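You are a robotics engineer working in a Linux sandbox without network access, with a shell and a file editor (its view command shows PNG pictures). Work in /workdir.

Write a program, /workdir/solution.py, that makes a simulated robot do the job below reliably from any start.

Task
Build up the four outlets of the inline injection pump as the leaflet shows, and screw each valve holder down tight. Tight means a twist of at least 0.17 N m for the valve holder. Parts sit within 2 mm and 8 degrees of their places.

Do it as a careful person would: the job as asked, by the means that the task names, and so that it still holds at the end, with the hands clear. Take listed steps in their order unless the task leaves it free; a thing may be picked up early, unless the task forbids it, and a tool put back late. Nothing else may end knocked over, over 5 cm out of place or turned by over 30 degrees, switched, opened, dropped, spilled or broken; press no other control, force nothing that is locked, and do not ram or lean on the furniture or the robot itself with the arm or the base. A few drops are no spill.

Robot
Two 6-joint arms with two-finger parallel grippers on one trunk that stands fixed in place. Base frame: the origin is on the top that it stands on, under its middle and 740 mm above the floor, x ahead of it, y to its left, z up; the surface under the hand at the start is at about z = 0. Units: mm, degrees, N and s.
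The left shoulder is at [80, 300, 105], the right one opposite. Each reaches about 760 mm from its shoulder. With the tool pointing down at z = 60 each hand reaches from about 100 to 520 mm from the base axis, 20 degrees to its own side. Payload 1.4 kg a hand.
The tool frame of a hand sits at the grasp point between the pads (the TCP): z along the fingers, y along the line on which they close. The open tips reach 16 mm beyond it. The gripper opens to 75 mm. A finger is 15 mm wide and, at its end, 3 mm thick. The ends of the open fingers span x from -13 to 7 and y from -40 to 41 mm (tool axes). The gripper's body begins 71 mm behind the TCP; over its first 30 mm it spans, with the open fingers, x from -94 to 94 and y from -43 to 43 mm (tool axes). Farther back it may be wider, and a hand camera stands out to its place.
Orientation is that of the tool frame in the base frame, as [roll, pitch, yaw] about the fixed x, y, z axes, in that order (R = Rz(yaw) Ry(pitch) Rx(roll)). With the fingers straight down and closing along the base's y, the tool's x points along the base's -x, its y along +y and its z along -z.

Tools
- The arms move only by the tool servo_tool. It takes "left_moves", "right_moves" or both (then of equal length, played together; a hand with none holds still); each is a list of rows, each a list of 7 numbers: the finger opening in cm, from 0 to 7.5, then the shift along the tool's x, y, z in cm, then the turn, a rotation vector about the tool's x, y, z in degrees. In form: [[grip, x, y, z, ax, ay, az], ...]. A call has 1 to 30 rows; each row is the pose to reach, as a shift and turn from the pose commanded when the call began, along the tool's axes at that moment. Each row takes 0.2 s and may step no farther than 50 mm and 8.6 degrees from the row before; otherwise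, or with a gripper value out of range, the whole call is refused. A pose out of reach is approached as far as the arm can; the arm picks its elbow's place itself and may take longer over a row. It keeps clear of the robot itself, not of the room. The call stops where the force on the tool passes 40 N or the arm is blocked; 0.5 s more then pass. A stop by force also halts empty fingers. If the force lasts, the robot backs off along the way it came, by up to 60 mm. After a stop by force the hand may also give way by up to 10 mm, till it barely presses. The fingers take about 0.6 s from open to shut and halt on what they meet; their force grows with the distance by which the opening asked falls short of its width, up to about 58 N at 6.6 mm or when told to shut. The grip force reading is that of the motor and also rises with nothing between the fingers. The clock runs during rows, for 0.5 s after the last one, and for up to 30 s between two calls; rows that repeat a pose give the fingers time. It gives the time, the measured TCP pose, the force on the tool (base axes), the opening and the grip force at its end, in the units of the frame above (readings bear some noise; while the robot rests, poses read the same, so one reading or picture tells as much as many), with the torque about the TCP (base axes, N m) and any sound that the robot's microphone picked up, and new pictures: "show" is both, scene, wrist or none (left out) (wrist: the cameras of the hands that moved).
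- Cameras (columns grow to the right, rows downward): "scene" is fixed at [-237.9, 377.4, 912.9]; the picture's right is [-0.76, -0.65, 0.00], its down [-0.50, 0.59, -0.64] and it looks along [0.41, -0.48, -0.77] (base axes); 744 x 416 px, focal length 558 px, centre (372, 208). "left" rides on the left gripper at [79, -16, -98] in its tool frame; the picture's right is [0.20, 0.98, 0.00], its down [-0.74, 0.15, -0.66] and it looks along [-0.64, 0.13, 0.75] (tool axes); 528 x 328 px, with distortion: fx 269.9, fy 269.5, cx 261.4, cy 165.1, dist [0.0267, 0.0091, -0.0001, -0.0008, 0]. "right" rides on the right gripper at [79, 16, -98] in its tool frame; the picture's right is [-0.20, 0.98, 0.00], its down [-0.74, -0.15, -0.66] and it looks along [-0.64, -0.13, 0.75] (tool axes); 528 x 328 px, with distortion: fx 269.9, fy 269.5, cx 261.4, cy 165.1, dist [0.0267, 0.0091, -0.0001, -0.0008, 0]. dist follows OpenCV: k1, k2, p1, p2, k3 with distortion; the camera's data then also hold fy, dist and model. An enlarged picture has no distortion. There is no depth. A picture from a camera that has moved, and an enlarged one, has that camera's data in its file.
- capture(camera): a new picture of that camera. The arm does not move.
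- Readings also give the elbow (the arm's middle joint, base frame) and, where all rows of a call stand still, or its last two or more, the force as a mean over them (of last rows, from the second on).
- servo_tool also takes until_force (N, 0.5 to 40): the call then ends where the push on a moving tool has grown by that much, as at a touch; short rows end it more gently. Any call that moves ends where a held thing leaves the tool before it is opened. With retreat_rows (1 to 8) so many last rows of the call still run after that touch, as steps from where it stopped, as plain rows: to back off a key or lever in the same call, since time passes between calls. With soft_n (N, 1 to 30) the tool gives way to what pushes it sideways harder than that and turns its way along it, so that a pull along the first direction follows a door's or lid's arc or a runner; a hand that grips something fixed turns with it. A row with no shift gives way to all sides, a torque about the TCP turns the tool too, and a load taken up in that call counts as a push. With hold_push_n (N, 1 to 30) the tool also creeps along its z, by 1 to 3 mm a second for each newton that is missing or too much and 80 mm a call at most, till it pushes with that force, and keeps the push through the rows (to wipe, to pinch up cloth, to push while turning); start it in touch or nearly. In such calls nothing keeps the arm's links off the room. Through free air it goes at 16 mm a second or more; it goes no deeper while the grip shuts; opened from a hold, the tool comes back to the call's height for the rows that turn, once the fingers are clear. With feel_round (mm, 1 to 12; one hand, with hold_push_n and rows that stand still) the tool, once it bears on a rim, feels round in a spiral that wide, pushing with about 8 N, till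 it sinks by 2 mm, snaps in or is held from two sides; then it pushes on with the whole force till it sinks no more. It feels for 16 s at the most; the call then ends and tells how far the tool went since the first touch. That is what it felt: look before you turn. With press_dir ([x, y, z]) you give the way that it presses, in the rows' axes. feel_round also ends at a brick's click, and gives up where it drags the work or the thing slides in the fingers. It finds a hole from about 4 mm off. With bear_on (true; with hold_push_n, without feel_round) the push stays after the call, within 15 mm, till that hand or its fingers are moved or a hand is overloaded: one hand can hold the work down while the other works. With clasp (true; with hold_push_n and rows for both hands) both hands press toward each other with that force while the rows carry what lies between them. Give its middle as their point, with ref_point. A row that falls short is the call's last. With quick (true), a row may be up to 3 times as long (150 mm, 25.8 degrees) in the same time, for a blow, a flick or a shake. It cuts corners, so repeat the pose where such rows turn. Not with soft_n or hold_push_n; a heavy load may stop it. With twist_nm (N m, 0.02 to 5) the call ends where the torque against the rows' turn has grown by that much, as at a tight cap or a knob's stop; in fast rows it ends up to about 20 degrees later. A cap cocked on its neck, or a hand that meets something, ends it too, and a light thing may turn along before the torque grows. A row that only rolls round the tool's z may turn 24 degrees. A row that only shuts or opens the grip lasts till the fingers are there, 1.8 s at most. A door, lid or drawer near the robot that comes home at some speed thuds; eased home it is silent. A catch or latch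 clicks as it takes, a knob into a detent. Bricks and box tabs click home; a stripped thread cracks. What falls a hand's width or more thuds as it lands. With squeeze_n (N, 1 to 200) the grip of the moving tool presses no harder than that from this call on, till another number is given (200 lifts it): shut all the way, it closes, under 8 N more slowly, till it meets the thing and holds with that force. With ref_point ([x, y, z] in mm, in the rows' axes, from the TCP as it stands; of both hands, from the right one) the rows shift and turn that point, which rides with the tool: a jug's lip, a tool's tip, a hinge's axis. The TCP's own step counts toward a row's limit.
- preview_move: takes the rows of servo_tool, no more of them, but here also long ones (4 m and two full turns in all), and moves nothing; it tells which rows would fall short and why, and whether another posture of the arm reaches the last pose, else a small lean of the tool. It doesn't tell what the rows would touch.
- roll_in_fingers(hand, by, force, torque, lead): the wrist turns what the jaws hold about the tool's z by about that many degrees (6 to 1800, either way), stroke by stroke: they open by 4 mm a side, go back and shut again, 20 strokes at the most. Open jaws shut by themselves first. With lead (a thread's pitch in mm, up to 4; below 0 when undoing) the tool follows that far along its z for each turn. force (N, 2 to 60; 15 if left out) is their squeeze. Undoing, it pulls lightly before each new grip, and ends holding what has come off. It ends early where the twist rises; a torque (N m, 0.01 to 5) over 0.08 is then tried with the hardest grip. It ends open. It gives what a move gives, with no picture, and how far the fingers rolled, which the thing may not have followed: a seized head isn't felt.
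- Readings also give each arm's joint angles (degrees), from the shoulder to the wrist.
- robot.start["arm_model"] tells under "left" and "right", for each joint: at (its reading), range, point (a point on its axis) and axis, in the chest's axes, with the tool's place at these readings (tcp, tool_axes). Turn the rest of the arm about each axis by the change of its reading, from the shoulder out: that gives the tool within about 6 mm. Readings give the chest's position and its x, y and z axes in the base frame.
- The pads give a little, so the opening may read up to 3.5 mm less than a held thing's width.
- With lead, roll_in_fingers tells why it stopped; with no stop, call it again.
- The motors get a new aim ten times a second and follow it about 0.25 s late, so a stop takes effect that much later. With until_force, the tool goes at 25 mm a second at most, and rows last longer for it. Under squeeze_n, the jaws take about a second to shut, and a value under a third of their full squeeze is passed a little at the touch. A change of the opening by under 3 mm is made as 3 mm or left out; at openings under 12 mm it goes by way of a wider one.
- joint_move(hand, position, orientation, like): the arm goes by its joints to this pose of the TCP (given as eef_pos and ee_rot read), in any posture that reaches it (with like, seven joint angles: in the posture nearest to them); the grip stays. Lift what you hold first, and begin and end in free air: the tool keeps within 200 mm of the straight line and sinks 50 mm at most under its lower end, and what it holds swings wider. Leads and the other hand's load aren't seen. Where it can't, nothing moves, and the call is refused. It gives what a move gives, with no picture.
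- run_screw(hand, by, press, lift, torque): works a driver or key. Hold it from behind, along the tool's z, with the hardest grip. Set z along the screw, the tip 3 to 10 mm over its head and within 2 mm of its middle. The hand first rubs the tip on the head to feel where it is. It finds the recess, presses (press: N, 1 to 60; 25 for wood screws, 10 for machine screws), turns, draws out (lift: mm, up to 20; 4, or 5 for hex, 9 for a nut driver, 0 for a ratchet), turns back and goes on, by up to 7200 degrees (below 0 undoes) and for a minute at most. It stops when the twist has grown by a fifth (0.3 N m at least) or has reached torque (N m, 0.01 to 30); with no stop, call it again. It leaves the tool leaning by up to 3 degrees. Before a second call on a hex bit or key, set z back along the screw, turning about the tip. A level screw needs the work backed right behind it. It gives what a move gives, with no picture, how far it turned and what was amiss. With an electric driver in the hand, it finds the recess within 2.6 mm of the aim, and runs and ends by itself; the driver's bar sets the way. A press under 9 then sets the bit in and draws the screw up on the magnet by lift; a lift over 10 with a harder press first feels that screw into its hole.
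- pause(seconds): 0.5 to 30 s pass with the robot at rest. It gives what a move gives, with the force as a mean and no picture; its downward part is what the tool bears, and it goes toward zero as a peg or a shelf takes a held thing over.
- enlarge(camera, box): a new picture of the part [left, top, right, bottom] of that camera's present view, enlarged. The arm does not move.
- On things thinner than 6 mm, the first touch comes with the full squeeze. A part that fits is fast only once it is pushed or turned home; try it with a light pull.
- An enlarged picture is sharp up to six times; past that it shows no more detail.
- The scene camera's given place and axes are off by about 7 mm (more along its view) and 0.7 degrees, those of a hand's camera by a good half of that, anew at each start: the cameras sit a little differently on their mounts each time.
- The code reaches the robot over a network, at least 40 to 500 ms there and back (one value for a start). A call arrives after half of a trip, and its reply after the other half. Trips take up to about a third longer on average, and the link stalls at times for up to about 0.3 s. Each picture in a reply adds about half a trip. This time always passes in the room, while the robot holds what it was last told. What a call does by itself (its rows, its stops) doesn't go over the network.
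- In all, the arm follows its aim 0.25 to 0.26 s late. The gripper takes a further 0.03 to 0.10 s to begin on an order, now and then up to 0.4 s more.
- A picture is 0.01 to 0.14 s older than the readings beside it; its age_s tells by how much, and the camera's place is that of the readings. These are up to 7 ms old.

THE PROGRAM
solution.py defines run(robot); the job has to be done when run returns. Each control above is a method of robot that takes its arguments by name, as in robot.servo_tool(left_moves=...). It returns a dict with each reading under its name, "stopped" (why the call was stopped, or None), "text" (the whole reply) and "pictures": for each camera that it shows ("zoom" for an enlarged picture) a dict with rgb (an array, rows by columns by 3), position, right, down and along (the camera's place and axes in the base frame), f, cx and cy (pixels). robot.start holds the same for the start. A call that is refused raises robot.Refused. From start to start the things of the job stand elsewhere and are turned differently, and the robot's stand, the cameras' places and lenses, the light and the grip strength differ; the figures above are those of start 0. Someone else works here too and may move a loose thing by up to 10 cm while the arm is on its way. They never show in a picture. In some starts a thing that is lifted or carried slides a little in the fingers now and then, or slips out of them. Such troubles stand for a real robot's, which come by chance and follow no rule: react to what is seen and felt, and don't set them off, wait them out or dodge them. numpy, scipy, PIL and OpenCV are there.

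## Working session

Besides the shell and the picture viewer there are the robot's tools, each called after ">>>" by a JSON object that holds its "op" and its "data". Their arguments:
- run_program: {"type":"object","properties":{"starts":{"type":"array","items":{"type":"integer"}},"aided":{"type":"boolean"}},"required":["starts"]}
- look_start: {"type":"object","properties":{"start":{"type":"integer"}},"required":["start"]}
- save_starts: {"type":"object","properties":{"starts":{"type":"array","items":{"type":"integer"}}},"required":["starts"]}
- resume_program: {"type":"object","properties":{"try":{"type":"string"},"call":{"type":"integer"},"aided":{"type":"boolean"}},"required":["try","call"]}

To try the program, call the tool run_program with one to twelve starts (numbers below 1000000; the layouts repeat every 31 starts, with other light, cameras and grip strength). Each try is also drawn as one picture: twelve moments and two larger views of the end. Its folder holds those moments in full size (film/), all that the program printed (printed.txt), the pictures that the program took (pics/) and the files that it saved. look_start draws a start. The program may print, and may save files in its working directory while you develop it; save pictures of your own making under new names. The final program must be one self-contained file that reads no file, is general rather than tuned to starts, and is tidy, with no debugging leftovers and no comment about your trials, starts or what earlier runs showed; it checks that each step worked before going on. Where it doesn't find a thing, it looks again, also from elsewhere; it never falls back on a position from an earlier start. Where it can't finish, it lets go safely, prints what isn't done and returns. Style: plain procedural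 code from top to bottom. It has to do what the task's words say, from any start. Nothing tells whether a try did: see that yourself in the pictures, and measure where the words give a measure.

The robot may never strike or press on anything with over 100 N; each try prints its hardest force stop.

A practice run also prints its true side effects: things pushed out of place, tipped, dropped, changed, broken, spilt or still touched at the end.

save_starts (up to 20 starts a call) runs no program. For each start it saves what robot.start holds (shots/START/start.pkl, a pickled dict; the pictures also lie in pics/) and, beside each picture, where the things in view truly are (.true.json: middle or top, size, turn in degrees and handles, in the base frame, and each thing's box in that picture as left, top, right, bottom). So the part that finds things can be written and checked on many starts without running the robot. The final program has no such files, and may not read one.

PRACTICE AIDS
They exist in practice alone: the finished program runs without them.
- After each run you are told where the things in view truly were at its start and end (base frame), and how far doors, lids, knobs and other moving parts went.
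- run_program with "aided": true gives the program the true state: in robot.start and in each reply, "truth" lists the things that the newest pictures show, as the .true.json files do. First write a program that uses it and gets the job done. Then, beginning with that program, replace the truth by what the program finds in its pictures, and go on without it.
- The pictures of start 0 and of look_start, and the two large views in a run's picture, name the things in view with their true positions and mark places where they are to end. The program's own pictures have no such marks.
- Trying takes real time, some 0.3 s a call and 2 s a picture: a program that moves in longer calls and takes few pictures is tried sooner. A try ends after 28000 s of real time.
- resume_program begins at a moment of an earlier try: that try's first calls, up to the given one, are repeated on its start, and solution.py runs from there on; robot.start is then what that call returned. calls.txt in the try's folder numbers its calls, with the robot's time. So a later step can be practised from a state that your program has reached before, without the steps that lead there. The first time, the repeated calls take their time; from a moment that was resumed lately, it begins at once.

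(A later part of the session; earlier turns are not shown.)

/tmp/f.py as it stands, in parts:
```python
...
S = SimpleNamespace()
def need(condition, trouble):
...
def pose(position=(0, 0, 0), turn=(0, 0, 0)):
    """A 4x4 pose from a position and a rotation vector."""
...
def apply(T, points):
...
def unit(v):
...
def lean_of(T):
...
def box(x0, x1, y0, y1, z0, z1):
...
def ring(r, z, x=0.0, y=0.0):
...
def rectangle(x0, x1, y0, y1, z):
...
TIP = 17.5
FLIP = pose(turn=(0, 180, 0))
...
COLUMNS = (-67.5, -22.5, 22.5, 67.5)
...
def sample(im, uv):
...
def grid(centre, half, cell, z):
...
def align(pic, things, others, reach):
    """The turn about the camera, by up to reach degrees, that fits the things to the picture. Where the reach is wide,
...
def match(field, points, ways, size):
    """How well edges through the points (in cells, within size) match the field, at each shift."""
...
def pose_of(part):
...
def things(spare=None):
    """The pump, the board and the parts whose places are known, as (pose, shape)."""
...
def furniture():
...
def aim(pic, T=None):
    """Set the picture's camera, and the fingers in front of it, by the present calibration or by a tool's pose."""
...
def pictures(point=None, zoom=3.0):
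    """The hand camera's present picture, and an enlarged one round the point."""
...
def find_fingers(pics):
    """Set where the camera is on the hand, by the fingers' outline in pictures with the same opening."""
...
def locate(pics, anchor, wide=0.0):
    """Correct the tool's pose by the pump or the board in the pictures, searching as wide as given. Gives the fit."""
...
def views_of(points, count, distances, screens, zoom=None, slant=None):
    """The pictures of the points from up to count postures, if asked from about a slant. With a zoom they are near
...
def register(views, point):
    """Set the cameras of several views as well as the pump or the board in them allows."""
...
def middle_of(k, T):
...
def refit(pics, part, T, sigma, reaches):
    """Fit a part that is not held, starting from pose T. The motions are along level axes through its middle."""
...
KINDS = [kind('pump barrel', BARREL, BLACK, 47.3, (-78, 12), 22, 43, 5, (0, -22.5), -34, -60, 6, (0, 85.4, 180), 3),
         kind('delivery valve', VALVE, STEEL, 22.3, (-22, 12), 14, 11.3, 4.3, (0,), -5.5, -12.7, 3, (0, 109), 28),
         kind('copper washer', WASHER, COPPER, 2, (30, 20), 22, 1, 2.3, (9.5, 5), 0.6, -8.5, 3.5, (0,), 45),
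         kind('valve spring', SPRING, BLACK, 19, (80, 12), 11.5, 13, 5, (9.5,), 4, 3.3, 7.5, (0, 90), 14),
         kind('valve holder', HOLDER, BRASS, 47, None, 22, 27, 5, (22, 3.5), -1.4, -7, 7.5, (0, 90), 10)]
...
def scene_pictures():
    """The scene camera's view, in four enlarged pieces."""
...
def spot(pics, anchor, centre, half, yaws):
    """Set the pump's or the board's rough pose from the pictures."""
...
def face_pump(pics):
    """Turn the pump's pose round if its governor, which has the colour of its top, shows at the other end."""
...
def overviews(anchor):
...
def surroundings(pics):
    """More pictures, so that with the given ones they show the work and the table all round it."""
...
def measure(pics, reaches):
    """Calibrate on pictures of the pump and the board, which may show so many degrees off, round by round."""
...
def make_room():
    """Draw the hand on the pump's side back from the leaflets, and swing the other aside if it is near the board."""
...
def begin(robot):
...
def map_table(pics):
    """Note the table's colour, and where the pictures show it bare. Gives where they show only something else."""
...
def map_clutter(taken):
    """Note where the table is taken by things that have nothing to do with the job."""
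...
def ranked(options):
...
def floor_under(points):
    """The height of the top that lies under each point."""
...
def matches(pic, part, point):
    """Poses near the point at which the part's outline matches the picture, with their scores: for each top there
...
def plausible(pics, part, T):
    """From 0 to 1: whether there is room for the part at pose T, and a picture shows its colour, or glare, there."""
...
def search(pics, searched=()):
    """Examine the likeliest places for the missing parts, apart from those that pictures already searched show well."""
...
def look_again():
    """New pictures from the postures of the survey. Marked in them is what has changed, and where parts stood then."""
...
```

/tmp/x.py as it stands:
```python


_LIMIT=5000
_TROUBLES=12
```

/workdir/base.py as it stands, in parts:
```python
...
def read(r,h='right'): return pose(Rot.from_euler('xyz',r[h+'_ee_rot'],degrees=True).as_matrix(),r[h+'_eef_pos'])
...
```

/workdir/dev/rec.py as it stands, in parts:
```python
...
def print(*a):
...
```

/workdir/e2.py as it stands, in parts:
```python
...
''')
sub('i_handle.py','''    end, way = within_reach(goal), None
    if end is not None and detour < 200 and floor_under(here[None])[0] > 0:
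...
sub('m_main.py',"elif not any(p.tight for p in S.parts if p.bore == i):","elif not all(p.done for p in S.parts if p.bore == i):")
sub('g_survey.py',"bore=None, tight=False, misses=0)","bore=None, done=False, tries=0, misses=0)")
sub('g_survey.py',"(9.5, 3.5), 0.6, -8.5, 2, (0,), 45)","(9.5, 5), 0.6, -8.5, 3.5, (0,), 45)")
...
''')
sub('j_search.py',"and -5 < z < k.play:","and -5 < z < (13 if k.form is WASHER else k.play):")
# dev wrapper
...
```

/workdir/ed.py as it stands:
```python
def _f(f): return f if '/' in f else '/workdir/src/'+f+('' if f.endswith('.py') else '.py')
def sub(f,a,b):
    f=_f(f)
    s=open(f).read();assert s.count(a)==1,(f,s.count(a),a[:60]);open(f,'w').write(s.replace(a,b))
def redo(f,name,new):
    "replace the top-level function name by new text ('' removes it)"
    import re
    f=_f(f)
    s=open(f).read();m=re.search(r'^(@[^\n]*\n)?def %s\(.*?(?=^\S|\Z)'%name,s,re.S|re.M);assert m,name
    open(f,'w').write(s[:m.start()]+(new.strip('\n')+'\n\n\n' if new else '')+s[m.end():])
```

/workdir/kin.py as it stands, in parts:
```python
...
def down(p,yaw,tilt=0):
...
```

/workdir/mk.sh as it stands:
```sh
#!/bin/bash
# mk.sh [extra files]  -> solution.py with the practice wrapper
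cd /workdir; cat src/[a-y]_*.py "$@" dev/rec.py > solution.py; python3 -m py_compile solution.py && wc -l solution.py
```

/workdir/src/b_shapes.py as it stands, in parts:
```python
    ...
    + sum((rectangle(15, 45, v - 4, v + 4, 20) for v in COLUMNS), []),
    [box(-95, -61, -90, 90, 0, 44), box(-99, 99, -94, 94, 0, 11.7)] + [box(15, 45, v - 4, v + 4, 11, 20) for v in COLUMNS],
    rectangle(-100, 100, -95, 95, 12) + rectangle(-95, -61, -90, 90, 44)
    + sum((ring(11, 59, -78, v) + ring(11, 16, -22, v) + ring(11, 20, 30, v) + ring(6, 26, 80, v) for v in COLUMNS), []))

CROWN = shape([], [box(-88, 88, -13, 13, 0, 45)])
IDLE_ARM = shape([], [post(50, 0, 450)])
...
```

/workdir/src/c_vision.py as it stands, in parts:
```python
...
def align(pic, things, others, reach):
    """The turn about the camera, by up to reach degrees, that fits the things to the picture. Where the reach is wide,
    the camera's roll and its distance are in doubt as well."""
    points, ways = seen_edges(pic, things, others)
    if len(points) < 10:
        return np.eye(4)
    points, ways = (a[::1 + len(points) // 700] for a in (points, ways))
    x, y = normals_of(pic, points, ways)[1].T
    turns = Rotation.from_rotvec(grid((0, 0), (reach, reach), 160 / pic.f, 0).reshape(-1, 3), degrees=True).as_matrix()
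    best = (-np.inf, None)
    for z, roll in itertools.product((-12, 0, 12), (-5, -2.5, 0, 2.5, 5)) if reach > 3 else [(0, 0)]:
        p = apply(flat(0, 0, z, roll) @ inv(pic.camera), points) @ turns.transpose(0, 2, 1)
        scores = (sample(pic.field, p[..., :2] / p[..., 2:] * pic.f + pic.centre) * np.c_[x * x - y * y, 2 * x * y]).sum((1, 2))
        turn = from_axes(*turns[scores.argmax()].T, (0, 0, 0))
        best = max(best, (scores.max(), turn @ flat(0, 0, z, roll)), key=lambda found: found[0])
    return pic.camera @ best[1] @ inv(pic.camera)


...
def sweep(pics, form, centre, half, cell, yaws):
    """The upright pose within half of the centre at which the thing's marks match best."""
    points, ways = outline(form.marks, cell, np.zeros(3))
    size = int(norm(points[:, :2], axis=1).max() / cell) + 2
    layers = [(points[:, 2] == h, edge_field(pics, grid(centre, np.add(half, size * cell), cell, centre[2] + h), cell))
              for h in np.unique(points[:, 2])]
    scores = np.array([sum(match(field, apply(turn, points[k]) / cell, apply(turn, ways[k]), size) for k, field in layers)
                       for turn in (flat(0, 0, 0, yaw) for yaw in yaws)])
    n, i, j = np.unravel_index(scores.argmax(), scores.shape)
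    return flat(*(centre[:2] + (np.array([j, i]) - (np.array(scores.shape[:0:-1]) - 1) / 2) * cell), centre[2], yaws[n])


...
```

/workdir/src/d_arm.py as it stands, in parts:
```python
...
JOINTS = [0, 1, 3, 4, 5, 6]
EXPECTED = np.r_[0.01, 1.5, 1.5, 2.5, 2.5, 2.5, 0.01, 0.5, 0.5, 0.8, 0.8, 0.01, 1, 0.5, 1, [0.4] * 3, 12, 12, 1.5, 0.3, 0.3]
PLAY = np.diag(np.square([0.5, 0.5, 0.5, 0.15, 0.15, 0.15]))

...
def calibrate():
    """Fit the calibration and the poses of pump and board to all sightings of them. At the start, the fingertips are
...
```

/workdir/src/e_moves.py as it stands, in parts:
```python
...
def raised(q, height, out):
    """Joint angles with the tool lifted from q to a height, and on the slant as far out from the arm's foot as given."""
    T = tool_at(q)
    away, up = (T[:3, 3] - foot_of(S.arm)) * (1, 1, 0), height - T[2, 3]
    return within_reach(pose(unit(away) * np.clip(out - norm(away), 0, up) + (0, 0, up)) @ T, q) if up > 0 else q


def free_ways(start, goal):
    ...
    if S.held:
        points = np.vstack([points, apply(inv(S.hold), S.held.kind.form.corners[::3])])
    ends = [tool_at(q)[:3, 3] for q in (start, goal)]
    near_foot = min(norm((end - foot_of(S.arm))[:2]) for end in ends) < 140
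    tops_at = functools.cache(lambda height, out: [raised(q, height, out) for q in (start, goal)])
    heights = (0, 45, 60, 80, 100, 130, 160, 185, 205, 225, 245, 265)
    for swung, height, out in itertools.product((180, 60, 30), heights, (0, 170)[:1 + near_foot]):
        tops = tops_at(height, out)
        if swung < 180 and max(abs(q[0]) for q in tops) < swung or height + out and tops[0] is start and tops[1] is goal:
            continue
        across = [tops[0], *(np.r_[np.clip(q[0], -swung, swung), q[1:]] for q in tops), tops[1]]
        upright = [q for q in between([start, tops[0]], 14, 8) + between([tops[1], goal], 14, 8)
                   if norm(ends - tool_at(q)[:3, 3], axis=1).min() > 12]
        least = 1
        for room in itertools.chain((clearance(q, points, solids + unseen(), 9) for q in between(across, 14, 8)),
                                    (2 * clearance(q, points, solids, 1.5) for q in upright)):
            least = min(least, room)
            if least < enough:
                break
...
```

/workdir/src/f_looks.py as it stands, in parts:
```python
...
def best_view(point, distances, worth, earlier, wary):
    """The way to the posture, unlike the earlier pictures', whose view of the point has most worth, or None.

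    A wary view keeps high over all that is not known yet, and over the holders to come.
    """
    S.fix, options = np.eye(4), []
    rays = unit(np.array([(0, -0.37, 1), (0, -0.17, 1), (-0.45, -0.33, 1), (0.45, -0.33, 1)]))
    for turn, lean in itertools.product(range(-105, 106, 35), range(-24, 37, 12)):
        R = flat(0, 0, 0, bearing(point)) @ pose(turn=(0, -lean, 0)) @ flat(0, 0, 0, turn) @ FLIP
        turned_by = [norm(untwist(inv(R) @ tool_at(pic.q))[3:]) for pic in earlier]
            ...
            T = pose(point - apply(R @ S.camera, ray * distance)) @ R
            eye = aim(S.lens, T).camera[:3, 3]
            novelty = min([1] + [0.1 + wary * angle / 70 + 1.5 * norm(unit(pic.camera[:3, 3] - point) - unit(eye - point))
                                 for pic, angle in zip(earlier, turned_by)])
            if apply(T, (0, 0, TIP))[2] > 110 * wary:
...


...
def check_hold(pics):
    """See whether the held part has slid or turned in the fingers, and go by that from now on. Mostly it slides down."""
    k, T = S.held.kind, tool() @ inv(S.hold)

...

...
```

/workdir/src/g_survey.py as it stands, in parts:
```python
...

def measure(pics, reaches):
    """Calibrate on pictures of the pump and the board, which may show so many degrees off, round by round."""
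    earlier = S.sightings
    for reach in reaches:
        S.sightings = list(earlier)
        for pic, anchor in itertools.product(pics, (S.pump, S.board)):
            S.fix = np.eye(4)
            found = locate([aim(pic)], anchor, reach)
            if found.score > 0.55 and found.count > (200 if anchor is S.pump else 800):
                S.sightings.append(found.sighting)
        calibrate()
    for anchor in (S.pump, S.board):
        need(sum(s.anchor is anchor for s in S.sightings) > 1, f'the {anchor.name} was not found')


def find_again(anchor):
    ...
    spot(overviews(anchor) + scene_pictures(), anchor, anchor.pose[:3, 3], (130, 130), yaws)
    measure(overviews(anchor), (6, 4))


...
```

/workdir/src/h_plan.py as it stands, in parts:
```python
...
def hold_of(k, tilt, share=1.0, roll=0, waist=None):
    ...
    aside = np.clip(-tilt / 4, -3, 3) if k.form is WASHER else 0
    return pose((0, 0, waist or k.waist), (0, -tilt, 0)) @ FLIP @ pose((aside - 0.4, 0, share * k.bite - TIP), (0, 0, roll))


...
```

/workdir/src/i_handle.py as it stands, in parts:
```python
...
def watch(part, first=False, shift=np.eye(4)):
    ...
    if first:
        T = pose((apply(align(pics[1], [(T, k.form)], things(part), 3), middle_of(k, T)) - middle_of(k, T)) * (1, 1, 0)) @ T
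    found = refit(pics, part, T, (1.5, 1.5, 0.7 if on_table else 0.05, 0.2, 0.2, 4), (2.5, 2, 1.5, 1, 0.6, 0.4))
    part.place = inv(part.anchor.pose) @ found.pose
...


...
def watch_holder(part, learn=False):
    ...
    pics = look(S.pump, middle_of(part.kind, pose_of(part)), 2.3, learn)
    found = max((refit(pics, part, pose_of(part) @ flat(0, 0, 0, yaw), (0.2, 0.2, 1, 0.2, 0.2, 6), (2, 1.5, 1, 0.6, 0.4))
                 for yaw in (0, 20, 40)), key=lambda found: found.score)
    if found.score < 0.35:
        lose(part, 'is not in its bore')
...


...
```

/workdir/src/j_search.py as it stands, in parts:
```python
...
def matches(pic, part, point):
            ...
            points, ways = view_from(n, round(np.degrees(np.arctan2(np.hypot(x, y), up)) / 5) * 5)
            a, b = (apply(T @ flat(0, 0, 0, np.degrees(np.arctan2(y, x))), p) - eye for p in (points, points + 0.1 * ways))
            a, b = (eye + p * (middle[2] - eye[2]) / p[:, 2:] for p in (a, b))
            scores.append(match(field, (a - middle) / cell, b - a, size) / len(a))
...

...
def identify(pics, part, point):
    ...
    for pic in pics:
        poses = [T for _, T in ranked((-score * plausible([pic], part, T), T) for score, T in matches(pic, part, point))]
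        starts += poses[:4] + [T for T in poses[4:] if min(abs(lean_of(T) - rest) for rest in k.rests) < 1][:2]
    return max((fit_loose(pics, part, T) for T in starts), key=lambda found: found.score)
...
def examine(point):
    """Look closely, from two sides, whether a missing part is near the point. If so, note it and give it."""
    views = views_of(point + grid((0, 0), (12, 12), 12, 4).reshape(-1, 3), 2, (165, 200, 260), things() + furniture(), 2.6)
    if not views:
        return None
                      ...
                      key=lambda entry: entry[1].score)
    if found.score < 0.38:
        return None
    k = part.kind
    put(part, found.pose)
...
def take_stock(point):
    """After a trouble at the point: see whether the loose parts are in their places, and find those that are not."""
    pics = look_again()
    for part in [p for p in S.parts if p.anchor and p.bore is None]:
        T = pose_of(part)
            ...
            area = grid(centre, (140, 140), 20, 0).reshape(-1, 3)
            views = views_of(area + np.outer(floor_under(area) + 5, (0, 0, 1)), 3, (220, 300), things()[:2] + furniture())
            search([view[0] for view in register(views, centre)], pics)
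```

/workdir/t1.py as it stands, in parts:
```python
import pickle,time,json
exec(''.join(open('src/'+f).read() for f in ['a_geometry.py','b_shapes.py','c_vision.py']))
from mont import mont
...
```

```bash
cd /workdir && grep -h "identify valve holder" runs/03[3-9]*/detail.txt runs/04*/detail.txt | python3 -c "
import sys,re,numpy as np
up=[];rest=[]
for l in sys.stdin:
    m=re.search(r'\((\S+) (\S+) (\S+) lean (\S+) head (\S+)\) (\S+)',l);x,y,z,le,h,s=map(float,m.groups())
    if le<5 and s>.6: up.append(s)
    else: rest.append((s,x,y,z,le))
print(len(up),np.percentile(up,[0,5,50,100]))
for r in sorted(rest,reverse=True): print(r)
" | head -70; grep -c "examine \[" runs/03[5-9]*/detail.txt runs/044*/detail.txt | tr '\n' ' '
```

```text
178 [0.67 0.71 0.76 0.83]
(0.69, 184.2, -488.9, 12.3, 90.0)
(0.65, 31.3, -553.2, 12.3, 90.0)
(0.6, 171.0, -607.5, 12.5, 90.0)
(0.57, 105.2, -122.7, -0.4, 0.0)
(0.56, 89.8, -171.6, 0.6, 0.0)
(0.54, 124.1, -486.6, 12.6, 90.0)
(0.44, 147.4, -56.0, 12.6, 90.0)
(0.32, 264.3, 60.0, 12.6, 90.0)
(0.3, 261.7, 60.3, 12.9, 90.0)
(0.26, 216.9, 406.7, 13.0, 90.0)
(0.21, 125.2, 362.3, -0.1, 0.0)
(0.18, 125.9, 362.0, -0.0, 0.0)
(0.17, 206.3, 384.4, 12.7, 90.0)
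(0.17, 180.0, 14.9, -0.1, 0.0)
(0.13, 171.7, -29.3, 11.0, 90.0)
(0.12, 119.0, -44.1, 11.3, 90.0)
(0.02, 197.9, -61.5, 122.8, 90.0)
runs/035_start0/detail.txt:8 runs/035_start10/detail.txt:4 runs/035_start11/detail.txt:10 runs/035_start12/detail.txt:4 runs/035_start13/detail.txt:5 runs/035_start14/detail.txt:16 runs/035_start8/detail.txt:5 runs/035_start9/detail.txt:4 runs/036_start1/detail.txt:9 runs/036_start13/detail.txt:4 runs/036_start14/detail.txt:4 runs/036_start4/detail.txt:5 runs/037_start14/detail.txt:0 runs/038_start0/detail.txt:7 runs/038_start11/detail.txt:15 runs/038_start14/detail.txt:15 runs/038_start15/detail.txt:6 runs/038_start2/detail.txt:7 runs/038_start3/detail.txt:4 runs/038_start4/detail.txt:6 runs/038_start6/detail.txt:7 runs/039_start0/detail.txt:6 runs/039_start11/detail.txt:5 runs/039_start31/detail.txt:4 runs/039_start42/detail.txt:5 runs/044_start0/detail.txt:5 runs/044_start1/detail.txt:5 runs/044_start11/detail.txt:6 runs/044_start14/detail.txt:4 runs/044_start5/detail.txt:7 runs/044_start6/detail.txt:7 runs/044_start7/detail.txt:4 runs/044_start8/detail.txt:6 
```

```bash
cd /workdir && cat > e_tmp.py <<'E'
from ed import *
sub('b_shapes','''    [box(-95, -61, -90, 90, 0, 44), box(-99, 99, -94, 94, 0, 11.7)] + [box(15, 45, v - 4, v + 4, 11, 20) for v in COLUMNS],
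    rectangle(-100, 100, -95, 95, 12) + rectangle(-95, -61, -90, 90, 44)
    + sum((ring(11, 59, -78, v) + ring(11, 16, -22, v) + ring(11, 20, 30, v) + ring(6, 26, 80, v) for v in COLUMNS), []))
''','''    [box(-95, -61, -90, 90, 0, 44), box(-99, 99, -94, 94, 0, 11.7)]
    + [box(15, 45, v - 4, v + 4, 11, 20) for v in COLUMNS],
    rectangle(-100, 100, -95, 95, 12) + rectangle(-95, -61, -90, 90, 44)
    + sum((ring(*row, v) for row in ((11, 59, -78), (11, 16, -22), (11, 20, 30), (6, 26, 80)) for v in COLUMNS), []))
''')
sub('c_vision','''        scores = (sample(pic.field, p[..., :2] / p[..., 2:] * pic.f + pic.centre) * np.c_[x * x - y * y, 2 * x * y]).sum((1, 2))
''','''        uv = p[..., :2] / p[..., 2:] * pic.f + pic.centre
        scores = (sample(pic.field, uv) * np.c_[x * x - y * y, 2 * x * y]).sum((1, 2))
''')
sub('c_vision','''    scores = np.array([sum(match(field, apply(turn, points[k]) / cell, apply(turn, ways[k]), size) for k, field in layers)
                       for turn in (flat(0, 0, 0, yaw) for yaw in yaws)])
''','''    scores = np.array([sum(match(field, apply(T, points[k]) / cell, apply(T, ways[k]), size) for k, field in layers)
                       for T in (flat(0, 0, 0, yaw) for yaw in yaws)])
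''')
sub('d_arm','''EXPECTED = np.r_[0.01, 1.5, 1.5, 2.5, 2.5, 2.5, 0.01, 0.5, 0.5, 0.8, 0.8, 0.01, 1, 0.5, 1, [0.4] * 3, 12, 12, 1.5, 0.3, 0.3]
''','''EXPECTED = np.r_[(0.01, 1.5, 1.5, 2.5, 2.5, 2.5), (0.01, 0.5, 0.5, 0.8, 0.8, 0.01), (1, 0.5, 1, 0.4, 0.4, 0.4),
                 (12, 12, 1.5, 0.3, 0.3)]
''')
sub('e_moves','''lifted from q to a height, and on the slant as far out from the arm's foot as given."""''','''lifted from q to a height, and on the slant so far out from the arm's foot."""''')
sub('e_moves','''        if swung < 180 and max(abs(q[0]) for q in tops) < swung or height + out and tops[0] is start and tops[1] is goal:
            continue
''','''        if max(abs(q[0]) for q in tops) < swung < 180 or height + out and tops[0] is start and tops[1] is goal:
            continue
''')
sub('f_looks','''            eye = aim(S.lens, T).camera[:3, 3]
            novelty = min([1] + [0.1 + wary * angle / 70 + 1.5 * norm(unit(pic.camera[:3, 3] - point) - unit(eye - point))
''','''            side = unit(aim(S.lens, T).camera[:3, 3] - point)
            novelty = min([1] + [0.1 + wary * angle / 70 + 1.5 * norm(unit(pic.camera[:3, 3] - point) - side)
''')
sub('f_looks','''"""See whether the held part has slid or turned in the fingers, and go by that from now on. Mostly it slides down."""''','''"""See whether the held part has slid in the fingers, most likely straight down, and go by that from now on."""''')
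sub('h_plan','''    return pose((0, 0, waist or k.waist), (0, -tilt, 0)) @ FLIP @ pose((aside - 0.4, 0, share * k.bite - TIP), (0, 0, roll))
''','''    pinch = pose((0, 0, waist or k.waist), (0, -tilt, 0)) @ FLIP
    return pinch @ flat(aside - 0.4, 0, share * k.bite - TIP, roll)
''')
sub('i_handle','''        T = pose((apply(align(pics[1], [(T, k.form)], things(part), 3), middle_of(k, T)) - middle_of(k, T)) * (1, 1, 0)) @ T
''','''        seen_at = apply(align(pics[1], [(T, k.form)], things(part), 3), middle_of(k, T))
        T = pose((seen_at - middle_of(k, T)) * (1, 1, 0)) @ T
''')
sub('i_handle','''    found = max((refit(pics, part, pose_of(part) @ flat(0, 0, 0, yaw), (0.2, 0.2, 1, 0.2, 0.2, 6), (2, 1.5, 1, 0.6, 0.4))
                 for yaw in (0, 20, 40)), key=lambda found: found.score)
''','''    starts = [pose_of(part) @ flat(0, 0, 0, yaw) for yaw in (0, 20, 40)]
    found = max((refit(pics, part, T, (0.2, 0.2, 1, 0.2, 0.2, 6), (2, 1.5, 1, 0.6, 0.4)) for T in starts),
                key=lambda found: found.score)
''')
sub('j_search','''            a, b = (apply(T @ flat(0, 0, 0, np.degrees(np.arctan2(y, x))), p) - eye for p in (points, points + 0.1 * ways))
''','''            facing = T @ flat(0, 0, 0, np.degrees(np.arctan2(y, x)))
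            a, b = (apply(facing, p) - eye for p in (points, points + 0.1 * ways))
''')
sub('j_search','''        poses = [T for _, T in ranked((-score * plausible([pic], part, T), T) for score, T in matches(pic, part, point))]
''','''        options = ranked((-score * plausible([pic], part, T), T) for score, T in matches(pic, part, point))
        poses = [T for _, T in options]
''')
sub('j_search','''    views = views_of(point + grid((0, 0), (12, 12), 12, 4).reshape(-1, 3), 2, (165, 200, 260), things() + furniture(), 2.6)
''','''    area = point + grid((0, 0), (12, 12), 12, 4).reshape(-1, 3)
    views = views_of(area, 2, (165, 200, 260), things() + furniture(), 2.6)
''')
sub('j_search','''    if found.score < 0.38:
        return None
''','''    if found.score < (0.5 if part.place is None and lean_of(found.pose) > 30 else 0.38):
        return None
''')
sub('j_search','''            views = views_of(area + np.outer(floor_under(area) + 5, (0, 0, 1)), 3, (220, 300), things()[:2] + furniture())
            search([view[0] for view in register(views, centre)], pics)
''','''            area[:, 2] = floor_under(area) + 5
            views = views_of(area, 3, (220, 300), things()[:2] + furniture())
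            search([view[0] for view in register(views, centre)], pics)
    if len(S.in_vain) == examined:
        S.in_vain = []
''')
sub('j_search','''    pics = look_again()
    for part in''','''    pics, examined = look_again(), len(S.in_vain)
    for part in''')
redo('g_survey','measure','''def measure(pics, reaches):
    """Calibrate on pictures of the pump and the board, which may show so many degrees off, round by round. Tells
    whether both have been seen well."""
    earlier = S.sightings
    for reach in reaches:
        S.sightings = list(earlier)
        for pic, anchor in itertools.product(pics, (S.pump, S.board)):
            S.fix = np.eye(4)
            found = locate([aim(pic)], anchor, reach)
            if found.score > 0.55 and found.count > (200 if anchor is S.pump else 800):
                S.sightings.append(found.sighting)
        calibrate()
    return all(sum(s.anchor is anchor for s in S.sightings) > 1 for anchor in (S.pump, S.board))
''')
sub('g_survey','''    measure(overviews(anchor), (6, 4))
''','''    need(measure(overviews(anchor), (6, 4)), f'the {anchor.name} was not found')
''')
redo('g_survey','survey','''def find_work():
    """Find the pump and the board, and calibrate the arm and its camera on them. Gives the hand camera's pictures."""
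    seen = []
    for first in (True, False, False):
        S.cal, S.sightings, pics = 0 * EXPECTED, [], scene_pictures() + seen
        for anchor in (S.pump, S.board):
            spot(pics, anchor, (300, 0), (250, 820), np.arange(0, 360, 4.0))
        face_pump(pics)
        if first:
            make_room()
        seen = overviews(S.board) + overviews(S.pump)
        find_fingers(seen)
        if measure(seen, (10, 4, 3)):
            return seen
    raise RuntimeError('the pump and the parts board were not found')


def survey():
    """Find the work, map the table round it, and find the valve holders on it."""
    seen = find_work()
    more = surroundings(seen)
    measure(more, (4,))
    S.before = [aim(pic) for pic in seen + more]
    taken = map_table(S.before)
    search(S.before)
    map_clutter(taken)
    S.at_first = things()[2:]
''')
redo('m_main','run','''def attempt(step):
    try:
        step()
    except Exception as trouble:
        print(f'Stopped: {trouble}.')
        return False
    return True


def run(robot):
    begin(robot)
    if attempt(survey):
        attempt(build)
    for _ in range(3):
        if attempt(withdraw):
            break
    for i in range(4):
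        lacking = [k.name for k in KINDS[sum(p.bore == i for p in S.parts):]]
        if lacking:
            print(f'Not done: outlet {i + 1} lacks its {", ".join(lacking)}.')
        elif not all(p.done for p in S.parts if p.bore == i):
            print(f'Not done: the valve holder of outlet {i + 1} is not tight.')
''')
E
python3 e_tmp.py; awk 'length>120{print FILENAME":"FNR": "length": "$0}' src/*.py; tail -c 200 src/m_main.py | cat -A | tail -4; grep -n "def calibrate" -A12 src/d_arm.py
```

```text
        elif not all(p.done for p in S.parts if p.bore == i):$
            print(f'Not done: the valve holder of outlet {i + 1} is not tight.')$
$
$
102:def calibrate():
103-    """Fit the calibration and the poses of pump and board to all sightings of them. At the start, the fingertips are
104-    taken to have been about where they were read."""
105-    n, table = len(EXPECTED), inv(S.pump.pose) @ S.table.pose
106-    anchors = list({id(s.anchor): s.anchor for s in S.sightings}.values())
107-    for tolerance in (3000, 1000, 300, 100, 40, 40, 40):
108-        H = np.diag(1 / np.square(np.r_[EXPECTED, np.tile([14, 14, 0.7, 5], len(anchors))]))
109-        pull = H @ np.r_[-S.cal, np.ravel([untwist(inv(a.pose) @ a.spotted)[[0, 1, 2, 5]] for a in anchors])]
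110-        T, _, _, by_cal = true_chain(S.arm.zero)
111-        J = T[:2, :3] @ by_cal[:3]
112-        H[:n, :n] += J.T @ J
113-        pull[:n] += J.T @ (chain(S.arm.zero)[0] - T)[:2, 3]
114-        for s in S.sightings:
```

```bash
cd /workdir && python3 - <<'E'
s=open('src/m_main.py').read().rstrip('\n')+'\n';open('src/m_main.py','w').write(s)
E
printf "\n\n_LIMIT=7000\n_TROUBLES=12\n" > /tmp/x.py; ./mk.sh /tmp/x.py; cp -r src old/src_050; rm -f runs/03[0-7]*/log.pkl; df -h . | tail -1
```

```text
2220 solution.py
/dev/vda        252G   36G   46G  44% /
```

>>> {"op": "run_program", "data": {"starts": [33,34,35,40,41,43,44,46]}}

```text
start 33: the program ran to its end; ended at 1937 s after 1107 calls; force stops 0; side effects: none; picture: runs/050_start33/film.png
truly, at the start (base frame, mm): delivery valve middle [252.0, -230.0, 23.0], turned -95.0 degrees; copper washer middle [247.0, -282.0, 21.0], turned -95.0 degrees; valve spring middle [242.0, -331.0, 22.0], turned -95.0 degrees; pump barrel middle [302.0, -178.0, 36.0], turned -95.0 degrees; delivery valve middle [297.0, -234.0, 23.0], turned -95.0 degrees; copper washer middle [292.0, -286.0, 21.0], turned -95.0 degrees; valve spring middle [287.0, -336.0, 22.0], turned -95.0 degrees; pump barrel middle [347.0, -183.0, 36.0], turned -95.0 degrees; delivery valve middle [342.0, -238.0, 23.0], turned -95.0 degrees; copper washer middle [337.0, -290.0, 21.0], turned -95.0 degrees; pump barrel middle [392.0, -187.0, 36.0], turned -95.0 degrees; delivery valve middle [387.0, -243.0, 23.0], turned -95.0 degrees; copper washer middle [382.0, -294.0, 21.0], turned -95.0 degrees; valve spring middle [377.0, -344.0, 22.0], turned -95.0 degrees; valve holder middle [179.0, -470.0, 24.0], turned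 -85.0 degrees; valve holder middle [140.0, -514.0, 24.0], turned -98.0 degrees
truly, at the end (base frame, mm): valve holder middle [275.0, -615.0, 142.0], turned 27.0 degrees; valve holder middle [275.0, -565.0, 142.0], turned -49.0 degrees; valve holder middle [275.0, -515.0, 142.0], turned -52.0 degrees; valve holder middle [275.0, -465.0, 142.0], turned 66.0 degrees; filter lid middle [325.0, 190.0, 29.0], turned -90.0 degrees; parts board middle [317.0, -258.0, 22.0], turned -96.0 degrees; yellow filter element middle [225.0, 190.0, 25.0], turned -90.0 degrees; element spring middle [180.0, 125.0, 8.0], turned -90.0 degrees; fuel filter leaflet middle [594.0, 60.0, 133.0], turned -90.0 degrees; scrap tray middle [265.0, -70.0, 15.0], turned -90.0 degrees; nylon sealing washer middle [180.0, 75.0, 4.0], turned -90.0 degrees; injection pump leaflet middle [584.0, -388.0, 133.0], turned -90.0 degrees; wing nut middle [180.0, 10.0, 10.0], turned -90.0 degrees
578 tap
1107 clock 1937.2 pics 429 real s 2855 cpu 144

start 34: the program ran to its end; ended at 2167 s after 1360 calls; force stops 0; side effects: none; picture: runs/050_start34/film.png
truly, at the start (base frame, mm): delivery valve middle [197.0, -245.0, 23.0], turned -102.0 degrees; copper washer middle [186.0, -296.0, 21.0], turned -102.0 degrees; valve spring middle [176.0, -344.0, 22.0], turned -102.0 degrees; pump barrel middle [253.0, -199.0, 36.0], turned -102.0 degrees; delivery valve middle [241.0, -254.0, 23.0], turned -102.0 degrees; copper washer middle [230.0, -305.0, 21.0], turned -102.0 degrees; valve spring middle [220.0, -354.0, 22.0], turned -102.0 degrees; pump barrel middle [297.0, -209.0, 36.0], turned -102.0 degrees; delivery valve middle [285.0, -263.0, 23.0], turned -102.0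 degrees; copper washer middle [274.0, -314.0, 21.0], turned -102.0 degrees; valve spring middle [264.0, -363.0, 22.0], turned -102.0 degrees; pump barrel middle [341.0, -218.0, 36.0], turned -102.0 degrees; delivery valve middle [329.0, -273.0, 23.0], turned -102.0 degrees; copper washer middle [318.0, -324.0, 21.0], turned -102.0 degrees; valve holder middle [132.0, -449.0, 24.0], turned -91.0 degrees; valve holder middle [141.0, -576.0, 24.0], turned -73.0 degrees
truly, at the end (base frame, mm): valve holder middle [275.0, -615.0, 142.0], turned 25.0 degrees; valve holder middle [275.0, -465.0, 142.0], turned -19.0 degrees; valve holder middle [275.0, -515.0, 142.0], turned -85.0 degrees; valve holder middle [275.0, -565.0, 142.0], turned -87.0 degrees; filter lid middle [325.0, 190.0, 29.0], turned -90.0 degrees; parts board middle [258.0, -280.0, 22.0], turned -102.0 degrees; yellow filter element middle [225.0, 190.0, 25.0], turned -90.0 degrees; fuel filter leaflet middle [594.0, 60.0, 133.0], turned -90.0 degrees; scrap tray middle [265.0, -70.0, 15.0], turned -90.0 degrees; injection pump leaflet middle [564.0, -400.0, 133.0], turned -97.0 degrees; wing nut middle [180.0, 10.0, 10.0], turned -90.0 degrees
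1360 clock 2167.3 pics 473 real s 3287 cpu 180

start 35: the program ran to its end; ended at 2358 s after 1190 calls; force stops 0; side effects: none; picture: runs/050_start35/film.png
truly, at the start (base frame, mm): pump barrel middle [317.0, -184.0, 36.0], turned -109.0 degrees; delivery valve middle [299.0, -237.0, 23.0], turned -109.0 degrees; copper washer middle [282.0, -286.0, 21.0], turned -109.0 degrees; valve spring middle [266.0, -333.0, 22.0], turned -109.0 degrees; pump barrel middle [360.0, -198.0, 36.0], turned -109.0 degrees; delivery valve middle [342.0, -251.0, 23.0], turned -109.0 degrees; copper washer middle [325.0, -300.0, 21.0], turned -109.0 degrees; pump barrel middle [402.0, -212.0, 36.0], turned -109.0 degrees; delivery valve middle [384.0, -265.0, 23.0], turned -109.0 degrees; copper washer middle [368.0, -315.0, 21.0], turned -109.0 degrees; valve spring middle [351.0, -362.0, 22.0], turned -109.0 degrees; pump barrel middle [445.0, -227.0, 36.0], turned -109.0 degrees; delivery valve middle [427.0, -280.0, 23.0], turned -109.0 degrees; copper washer middle [410.0, -329.0, 21.0], turned -109.0 degrees; valve spring middle [394.0, -377.0, 22.0], turned -109.0 degrees; valve holder middle [114.0, -523.0, 24.0], turned -74.0 degrees
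truly, at the end (base frame, mm): valve spring middle [374.0, -421.0, 6.0], turned 31.0 degrees; valve holder middle [275.0, -565.0, 142.0], turned 26.0 degrees; valve holder middle [275.0, -615.0, 142.0], turned -45.0 degrees; valve holder middle [275.0, -515.0, 142.0], turned -55.0 degrees; valve holder middle [275.0, -465.0, 142.0], turned 3.0 degrees; filter lid middle [325.0, 190.0, 29.0], turned -90.0 degrees; parts board middle [356.0, -279.0, 22.0], turned -109.0 degrees; yellow filter element middle [225.0, 190.0, 25.0], turned -90.0 degrees; element spring middle [180.0, 125.0, 8.0], turned -90.0 degrees; fuel filter leaflet middle [594.0, 60.0, 133.0], turned -90.0 degrees; scrap tray middle [265.0, -70.0, 15.0], turned -90.0 degrees; nylon sealing washer middle [180.0, 75.0, 4.0], turned -90.0 degrees; injection pump leaflet middle [594.0, -440.0, 133.0], turned -90.0 degrees; wing nut middle [180.0, 10.0, 10.0], turned -90.0 degrees
100 Trouble: a pump barrel has slipped out of the fingers.
111 examined [ 317. -183.   49.] ('pump barrel', '(317.6 -182.5 12.1 lean 0 head -109)', None)
1190 clock 2358.2 pics 480 real s 3601 cpu 162

start 40: the program ran to its end; ended at 2193 s after 1120 calls; force stops 0; side effects: none; picture: runs/050_start40/film.png
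truly, at the start (base frame, mm): pump barrel middle [273.0, -188.0, 36.0], turned -89.0 degrees; delivery valve middle [274.0, -244.0, 23.0], turned -89.0 degrees; copper washer middle [275.0, -296.0, 21.0], turned -89.0 degrees; pump barrel middle [318.0, -187.0, 36.0], turned -89.0 degrees; delivery valve middle [319.0, -243.0, 23.0], turned -89.0 degrees; copper washer middle [320.0, -295.0, 21.0], turned -89.0 degrees; pump barrel middle [363.0, -187.0, 36.0], turned -89.0 degrees; delivery valve middle [364.0, -243.0, 23.0], turned -89.0 degrees; copper washer middle [365.0, -295.0, 21.0], turned -89.0 degrees; valve spring middle [366.0, -345.0, 22.0], turned -89.0 degrees; pump barrel middle [408.0, -186.0, 36.0], turned -89.0 degrees; delivery valve middle [409.0, -242.0, 23.0], turned -89.0 degrees; copper washer middle [410.0, -294.0, 21.0], turned -89.0 degrees; valve spring middle [411.0, -344.0, 22.0], turned -89.0 degrees; valve holder middle [139.0, -457.0, 24.0], turned -110.0 degrees; valve holder middle [162.0, -509.0, 24.0], turned -89.0 degrees
truly, at the end (base frame, mm): valve holder middle [275.0, -615.0, 142.0], turned -98.0 degrees; valve holder middle [275.0, -565.0, 142.0], turned -30.0 degrees; valve holder middle [275.0, -515.0, 142.0], turned -36.0 degrees; valve holder middle [275.0, -465.0, 142.0], turned -89.0 degrees; filter lid middle [325.0, 190.0, 29.0], turned -90.0 degrees; parts board middle [342.0, -265.0, 22.0], turned -89.0 degrees; yellow filter element middle [225.0, 190.0, 25.0], turned -90.0 degrees; element spring middle [180.0, 125.0, 8.0], turned -90.0 degrees; fuel filter leaflet middle [594.0, 60.0, 133.0], turned -90.0 degrees; scrap tray middle [265.0, -70.0, 15.0], turned -90.0 degrees; nylon sealing washer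 middle [180.0, 75.0, 4.0], turned -90.0 degrees; injection pump leaflet middle [569.0, -416.0, 133.0], turned -87.0 degrees; wing nut middle [180.0, 10.0, 10.0], turned -90.0 degrees
1120 clock 2192.9 pics 438 real s 3310 cpu 160

start 41: the program ran to its end; ended at 2191 s after 1251 calls; force stops 0; side effects: none; picture: runs/050_start41/film.png
truly, at the start (base frame, mm): pump barrel middle [265.0, -190.0, 36.0], turned -85.0 degrees; delivery valve middle [269.0, -246.0, 23.0], turned -85.0 degrees; copper washer middle [274.0, -297.0, 21.0], turned -85.0 degrees; valve spring middle [278.0, -347.0, 22.0], turned -85.0 degrees; pump barrel middle [309.0, -186.0, 36.0], turned -85.0 degrees; delivery valve middle [314.0, -242.0, 23.0], turned -85.0 degrees; copper washer middle [319.0, -293.0, 21.0], turned -85.0 degrees; valve spring middle [323.0, -343.0, 22.0], turned -85.0 degrees; pump barrel middle [354.0, -182.0, 36.0], turned -85.0 degrees; delivery valve middle [359.0, -238.0, 23.0], turned -85.0 degrees; copper washer middle [364.0, -290.0, 21.0], turned -85.0 degrees; valve spring middle [368.0, -339.0, 22.0], turned -85.0 degrees; pump barrel middle [399.0, -178.0, 36.0], turned -85.0 degrees; delivery valve middle [404.0, -234.0, 23.0], turned -85.0 degrees; copper washer middle [408.0, -286.0, 21.0], turned -85.0 degrees; valve spring middle [413.0, -336.0, 22.0], turned -85.0 degrees
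truly, at the end (base frame, mm): valve holder middle [275.0, -515.0, 142.0], turned -35.0 degrees; valve holder middle [275.0, -615.0, 142.0], turned -96.0 degrees; valve holder middle [275.0, -565.0, 142.0], turned 13.0 degrees; valve holder middle [275.0, -465.0, 142.0], turned 92.0 degrees; parts board middle [339.0, -262.0, 22.0], turned -85.0 degrees; fuel filter leaflet middle [594.0, 60.0, 133.0], turned -90.0 degrees; scrap tray middle [265.0, -70.0, 15.0], turned -90.0 degrees; injection pump leaflet middle [590.0, -464.0, 133.0], turned -88.0 degrees
1044 Trouble: a valve holder has slipped out of the fingers.
1101 examined [ 225. -775.    8.] ('valve holder', '(230.4 -786.5 11.9 lean 90 head 100)', None)
1130 set aside valve holder -41
1147 examined [  10. -535.   24.] ('valve holder', '(11.1 -535.4 1.1 lean 1 head 1)', None)
1251 clock 2190.8 pics 483 real s 3248 cpu 179

start 43: the program ran to its end; ended at 2276 s after 1184 calls; force stops 0; side effects: none; picture: runs/050_start43/film.png
truly, at the start (base frame, mm): pump barrel middle [296.0, -187.0, 36.0], turned -110.0 degrees; delivery valve middle [276.0, -240.0, 23.0], turned -110.0 degrees; copper washer middle [259.0, -289.0, 21.0], turned -110.0 degrees; valve spring middle [242.0, -336.0, 22.0], turned -110.0 degrees; pump barrel middle [338.0, -203.0, 36.0], turned -110.0 degrees; delivery valve middle [319.0, -255.0, 23.0], turned -110.0 degrees; pump barrel middle [380.0, -218.0, 36.0], turned -110.0 degrees; delivery valve middle [361.0, -271.0, 23.0], turned -110.0 degrees; copper washer middle [343.0, -320.0, 21.0], turned -110.0 degrees; valve spring middle [326.0, -367.0, 22.0], turned -110.0 degrees; pump barrel middle [423.0, -234.0, 36.0], turned -110.0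 degrees; delivery valve middle [403.0, -286.0, 23.0], turned -110.0 degrees; copper washer middle [386.0, -335.0, 21.0], turned -110.0 degrees; valve spring middle [368.0, -382.0, 22.0], turned -110.0 degrees; valve holder middle [130.0, -522.0, 24.0], turned -60.0 degrees; valve holder middle [174.0, -436.0, 24.0], turned -59.0 degrees
truly, at the end (base frame, mm): valve holder middle [275.0, -565.0, 142.0], turned 19.0 degrees; valve holder middle [275.0, -615.0, 142.0], turned 15.0 degrees; valve holder middle [275.0, -515.0, 142.0], turned -54.0 degrees; valve holder middle [275.0, -465.0, 142.0], turned 66.0 degrees; parts board middle [332.0, -284.0, 22.0], turned -110.0 degrees; element spring middle [180.0, 125.0, 8.0], turned -90.0 degrees; fuel filter leaflet middle [594.0, 60.0, 133.0], turned -90.0 degrees; scrap tray middle [265.0, -70.0, 15.0], turned -90.0 degrees; nylon sealing washer middle [180.0, 75.0, 4.0], turned -90.0 degrees; injection pump leaflet middle [589.0, -441.0, 133.0], turned -90.0 degrees; wing nut middle [180.0, 10.0, 10.0], turned -90.0 degrees
1184 clock 2276.2 pics 450 real s 3361 cpu 146

start 44: the program ran to its end; ended at 2017 s after 1053 calls; force stops 0; side effects: none; picture: runs/050_start44/film.png
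truly, at the start (base frame, mm): pump barrel middle [252.0, -196.0, 36.0], turned -101.0 degrees; delivery valve middle [242.0, -252.0, 23.0], turned -101.0 degrees; copper washer middle [232.0, -303.0, 21.0], turned -101.0 degrees; valve spring middle [223.0, -352.0, 22.0], turned -101.0 degrees; pump barrel middle [297.0, -205.0, 36.0], turned -101.0 degrees; delivery valve middle [286.0, -260.0, 23.0], turned -101.0 degrees; copper washer middle [277.0, -311.0, 21.0], turned -101.0 degrees; pump barrel middle [341.0, -213.0, 36.0], turned -101.0 degrees; delivery valve middle [331.0, -268.0, 23.0], turned -101.0 degrees; copper washer middle [321.0, -319.0, 21.0], turned -101.0 degrees; pump barrel middle [385.0, -221.0, 36.0], turned -101.0 degrees; delivery valve middle [375.0, -276.0, 23.0], turned -101.0 degrees; copper washer middle [365.0, -328.0, 21.0], turned -101.0 degrees; valve spring middle [356.0, -377.0, 22.0], turned -101.0 degrees; valve holder middle [152.0, -433.0, 24.0], turned -122.0 degrees; valve holder middle [141.0, -506.0, 24.0], turned -66.0 degrees
truly, at the end (base frame, mm): valve holder middle [275.0, -615.0, 142.0], turned -46.0 degrees; valve holder middle [275.0, -565.0, 142.0], turned 10.0 degrees; valve holder middle [275.0, -515.0, 142.0], turned -64.0 degrees; valve holder middle [275.0, -465.0, 142.0], turned -57.0 degrees; filter lid middle [325.0, 190.0, 29.0], turned -90.0 degrees; parts board middle [304.0, -286.0, 22.0], turned -101.0 degrees; yellow filter element middle [225.0, 190.0, 25.0], turned -90.0 degrees; element spring middle [180.0, 125.0, 8.0], turned -90.0 degrees; scrap tray middle [265.0, -70.0, 15.0], turned -90.0 degrees; fuel filter leaflet middle [594.0, 60.0, 133.0], turned -90.0 degrees; nylon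 sealing washer middle [180.0, 75.0, 4.0], turned -90.0 degrees; injection pump leaflet middle [568.0, -449.0, 133.0], turned -87.0 degrees; wing nut middle [180.0, 10.0, 10.0], turned -90.0 degrees
1053 clock 2016.5 pics 410 real s 2998 cpu 144

start 46: the program ran to its end; ended at 2995 s after 1578 calls; force stops 0; side effects: none; picture: runs/050_start46/film.png
truly, at the start (base frame, mm): pump barrel middle [167.0, -191.0, 36.0], turned -90.0 degrees; delivery valve middle [167.0, -247.0, 23.0], turned -90.0 degrees; copper washer middle [167.0, -299.0, 21.0], turned -90.0 degrees; valve spring middle [167.0, -349.0, 22.0], turned -90.0 degrees; pump barrel middle [212.0, -191.0, 36.0], turned -90.0 degrees; delivery valve middle [212.0, -247.0, 23.0], turned -90.0 degrees; copper washer middle [212.0, -299.0, 21.0], turned -90.0 degrees; valve spring middle [212.0, -349.0, 22.0], turned -90.0 degrees; pump barrel middle [257.0, -191.0, 36.0], turned -90.0 degrees; delivery valve middle [257.0, -247.0, 23.0], turned -90.0 degrees; copper washer middle [257.0, -299.0, 21.0], turned -90.0 degrees; valve spring middle [257.0, -349.0, 22.0], turned -90.0 degrees; pump barrel middle [302.0, -191.0, 36.0], turned -90.0 degrees; delivery valve middle [302.0, -247.0, 23.0], turned -90.0 degrees; copper washer middle [302.0, -299.0, 21.0], turned -90.0 degrees; valve spring middle [302.0, -349.0, 22.0], turned -90.0 degrees
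truly, at the end (base frame, mm): valve holder middle [275.0, -615.0, 142.0], turned -152.0 degrees; valve holder middle [275.0, -565.0, 142.0], turned -30.0 degrees; valve holder middle [275.0, -515.0, 142.0], turned -34.0 degrees; valve holder middle [275.0, -465.0, 142.0], turned 145.0 degrees; filter lid middle [325.0, 190.0, 29.0], turned -90.0 degrees; parts board middle [234.0, -269.0, 22.0], turned -90.0 degrees; yellow filter element middle [225.0, 190.0, 25.0], turned -90.0 degrees; injection pump leaflet middle [483.0, -406.0, 133.0], turned -98.0 degrees; fuel filter leaflet middle [594.0, 60.0, 133.0], turned -90.0 degrees; scrap tray middle [265.0, -70.0, 15.0], turned -90.0 degrees; nylon sealing washer middle [180.0, 75.0, 4.0], turned -90.0 degrees; wing nut middle [180.0, 10.0, 10.0], turned -90.0 degrees
219 Trouble: a pump barrel has slipped out of the fingers.
230 examined [ 258. -191.   49.] ('pump barrel', '(257.7 -190.2 11.6 lean 0 head -90)', None)
429 Trouble: a delivery valve is not where it was.
440 examined [ 309. -254.   23.] None
498 examined [ 230. -240.   20.] ('delivery valve', '(231.2 -241.2 12.4 lean 0 head -0)', None)
1301 Trouble: a valve holder has slipped out of the fingers.
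1362 examined [ 155. -710.    8.] ('valve holder', '(127.5 -692.4 11.8 lean 90 head -24)', None)
1424 set aside valve holder 130
1471 examined [  10. -535.   13.] ('valve holder', '(-8.0 -520.5 12.0 lean 90 head -30)', None)
1578 clock 2995.3 pics 526 real s 4151 cpu 293
```

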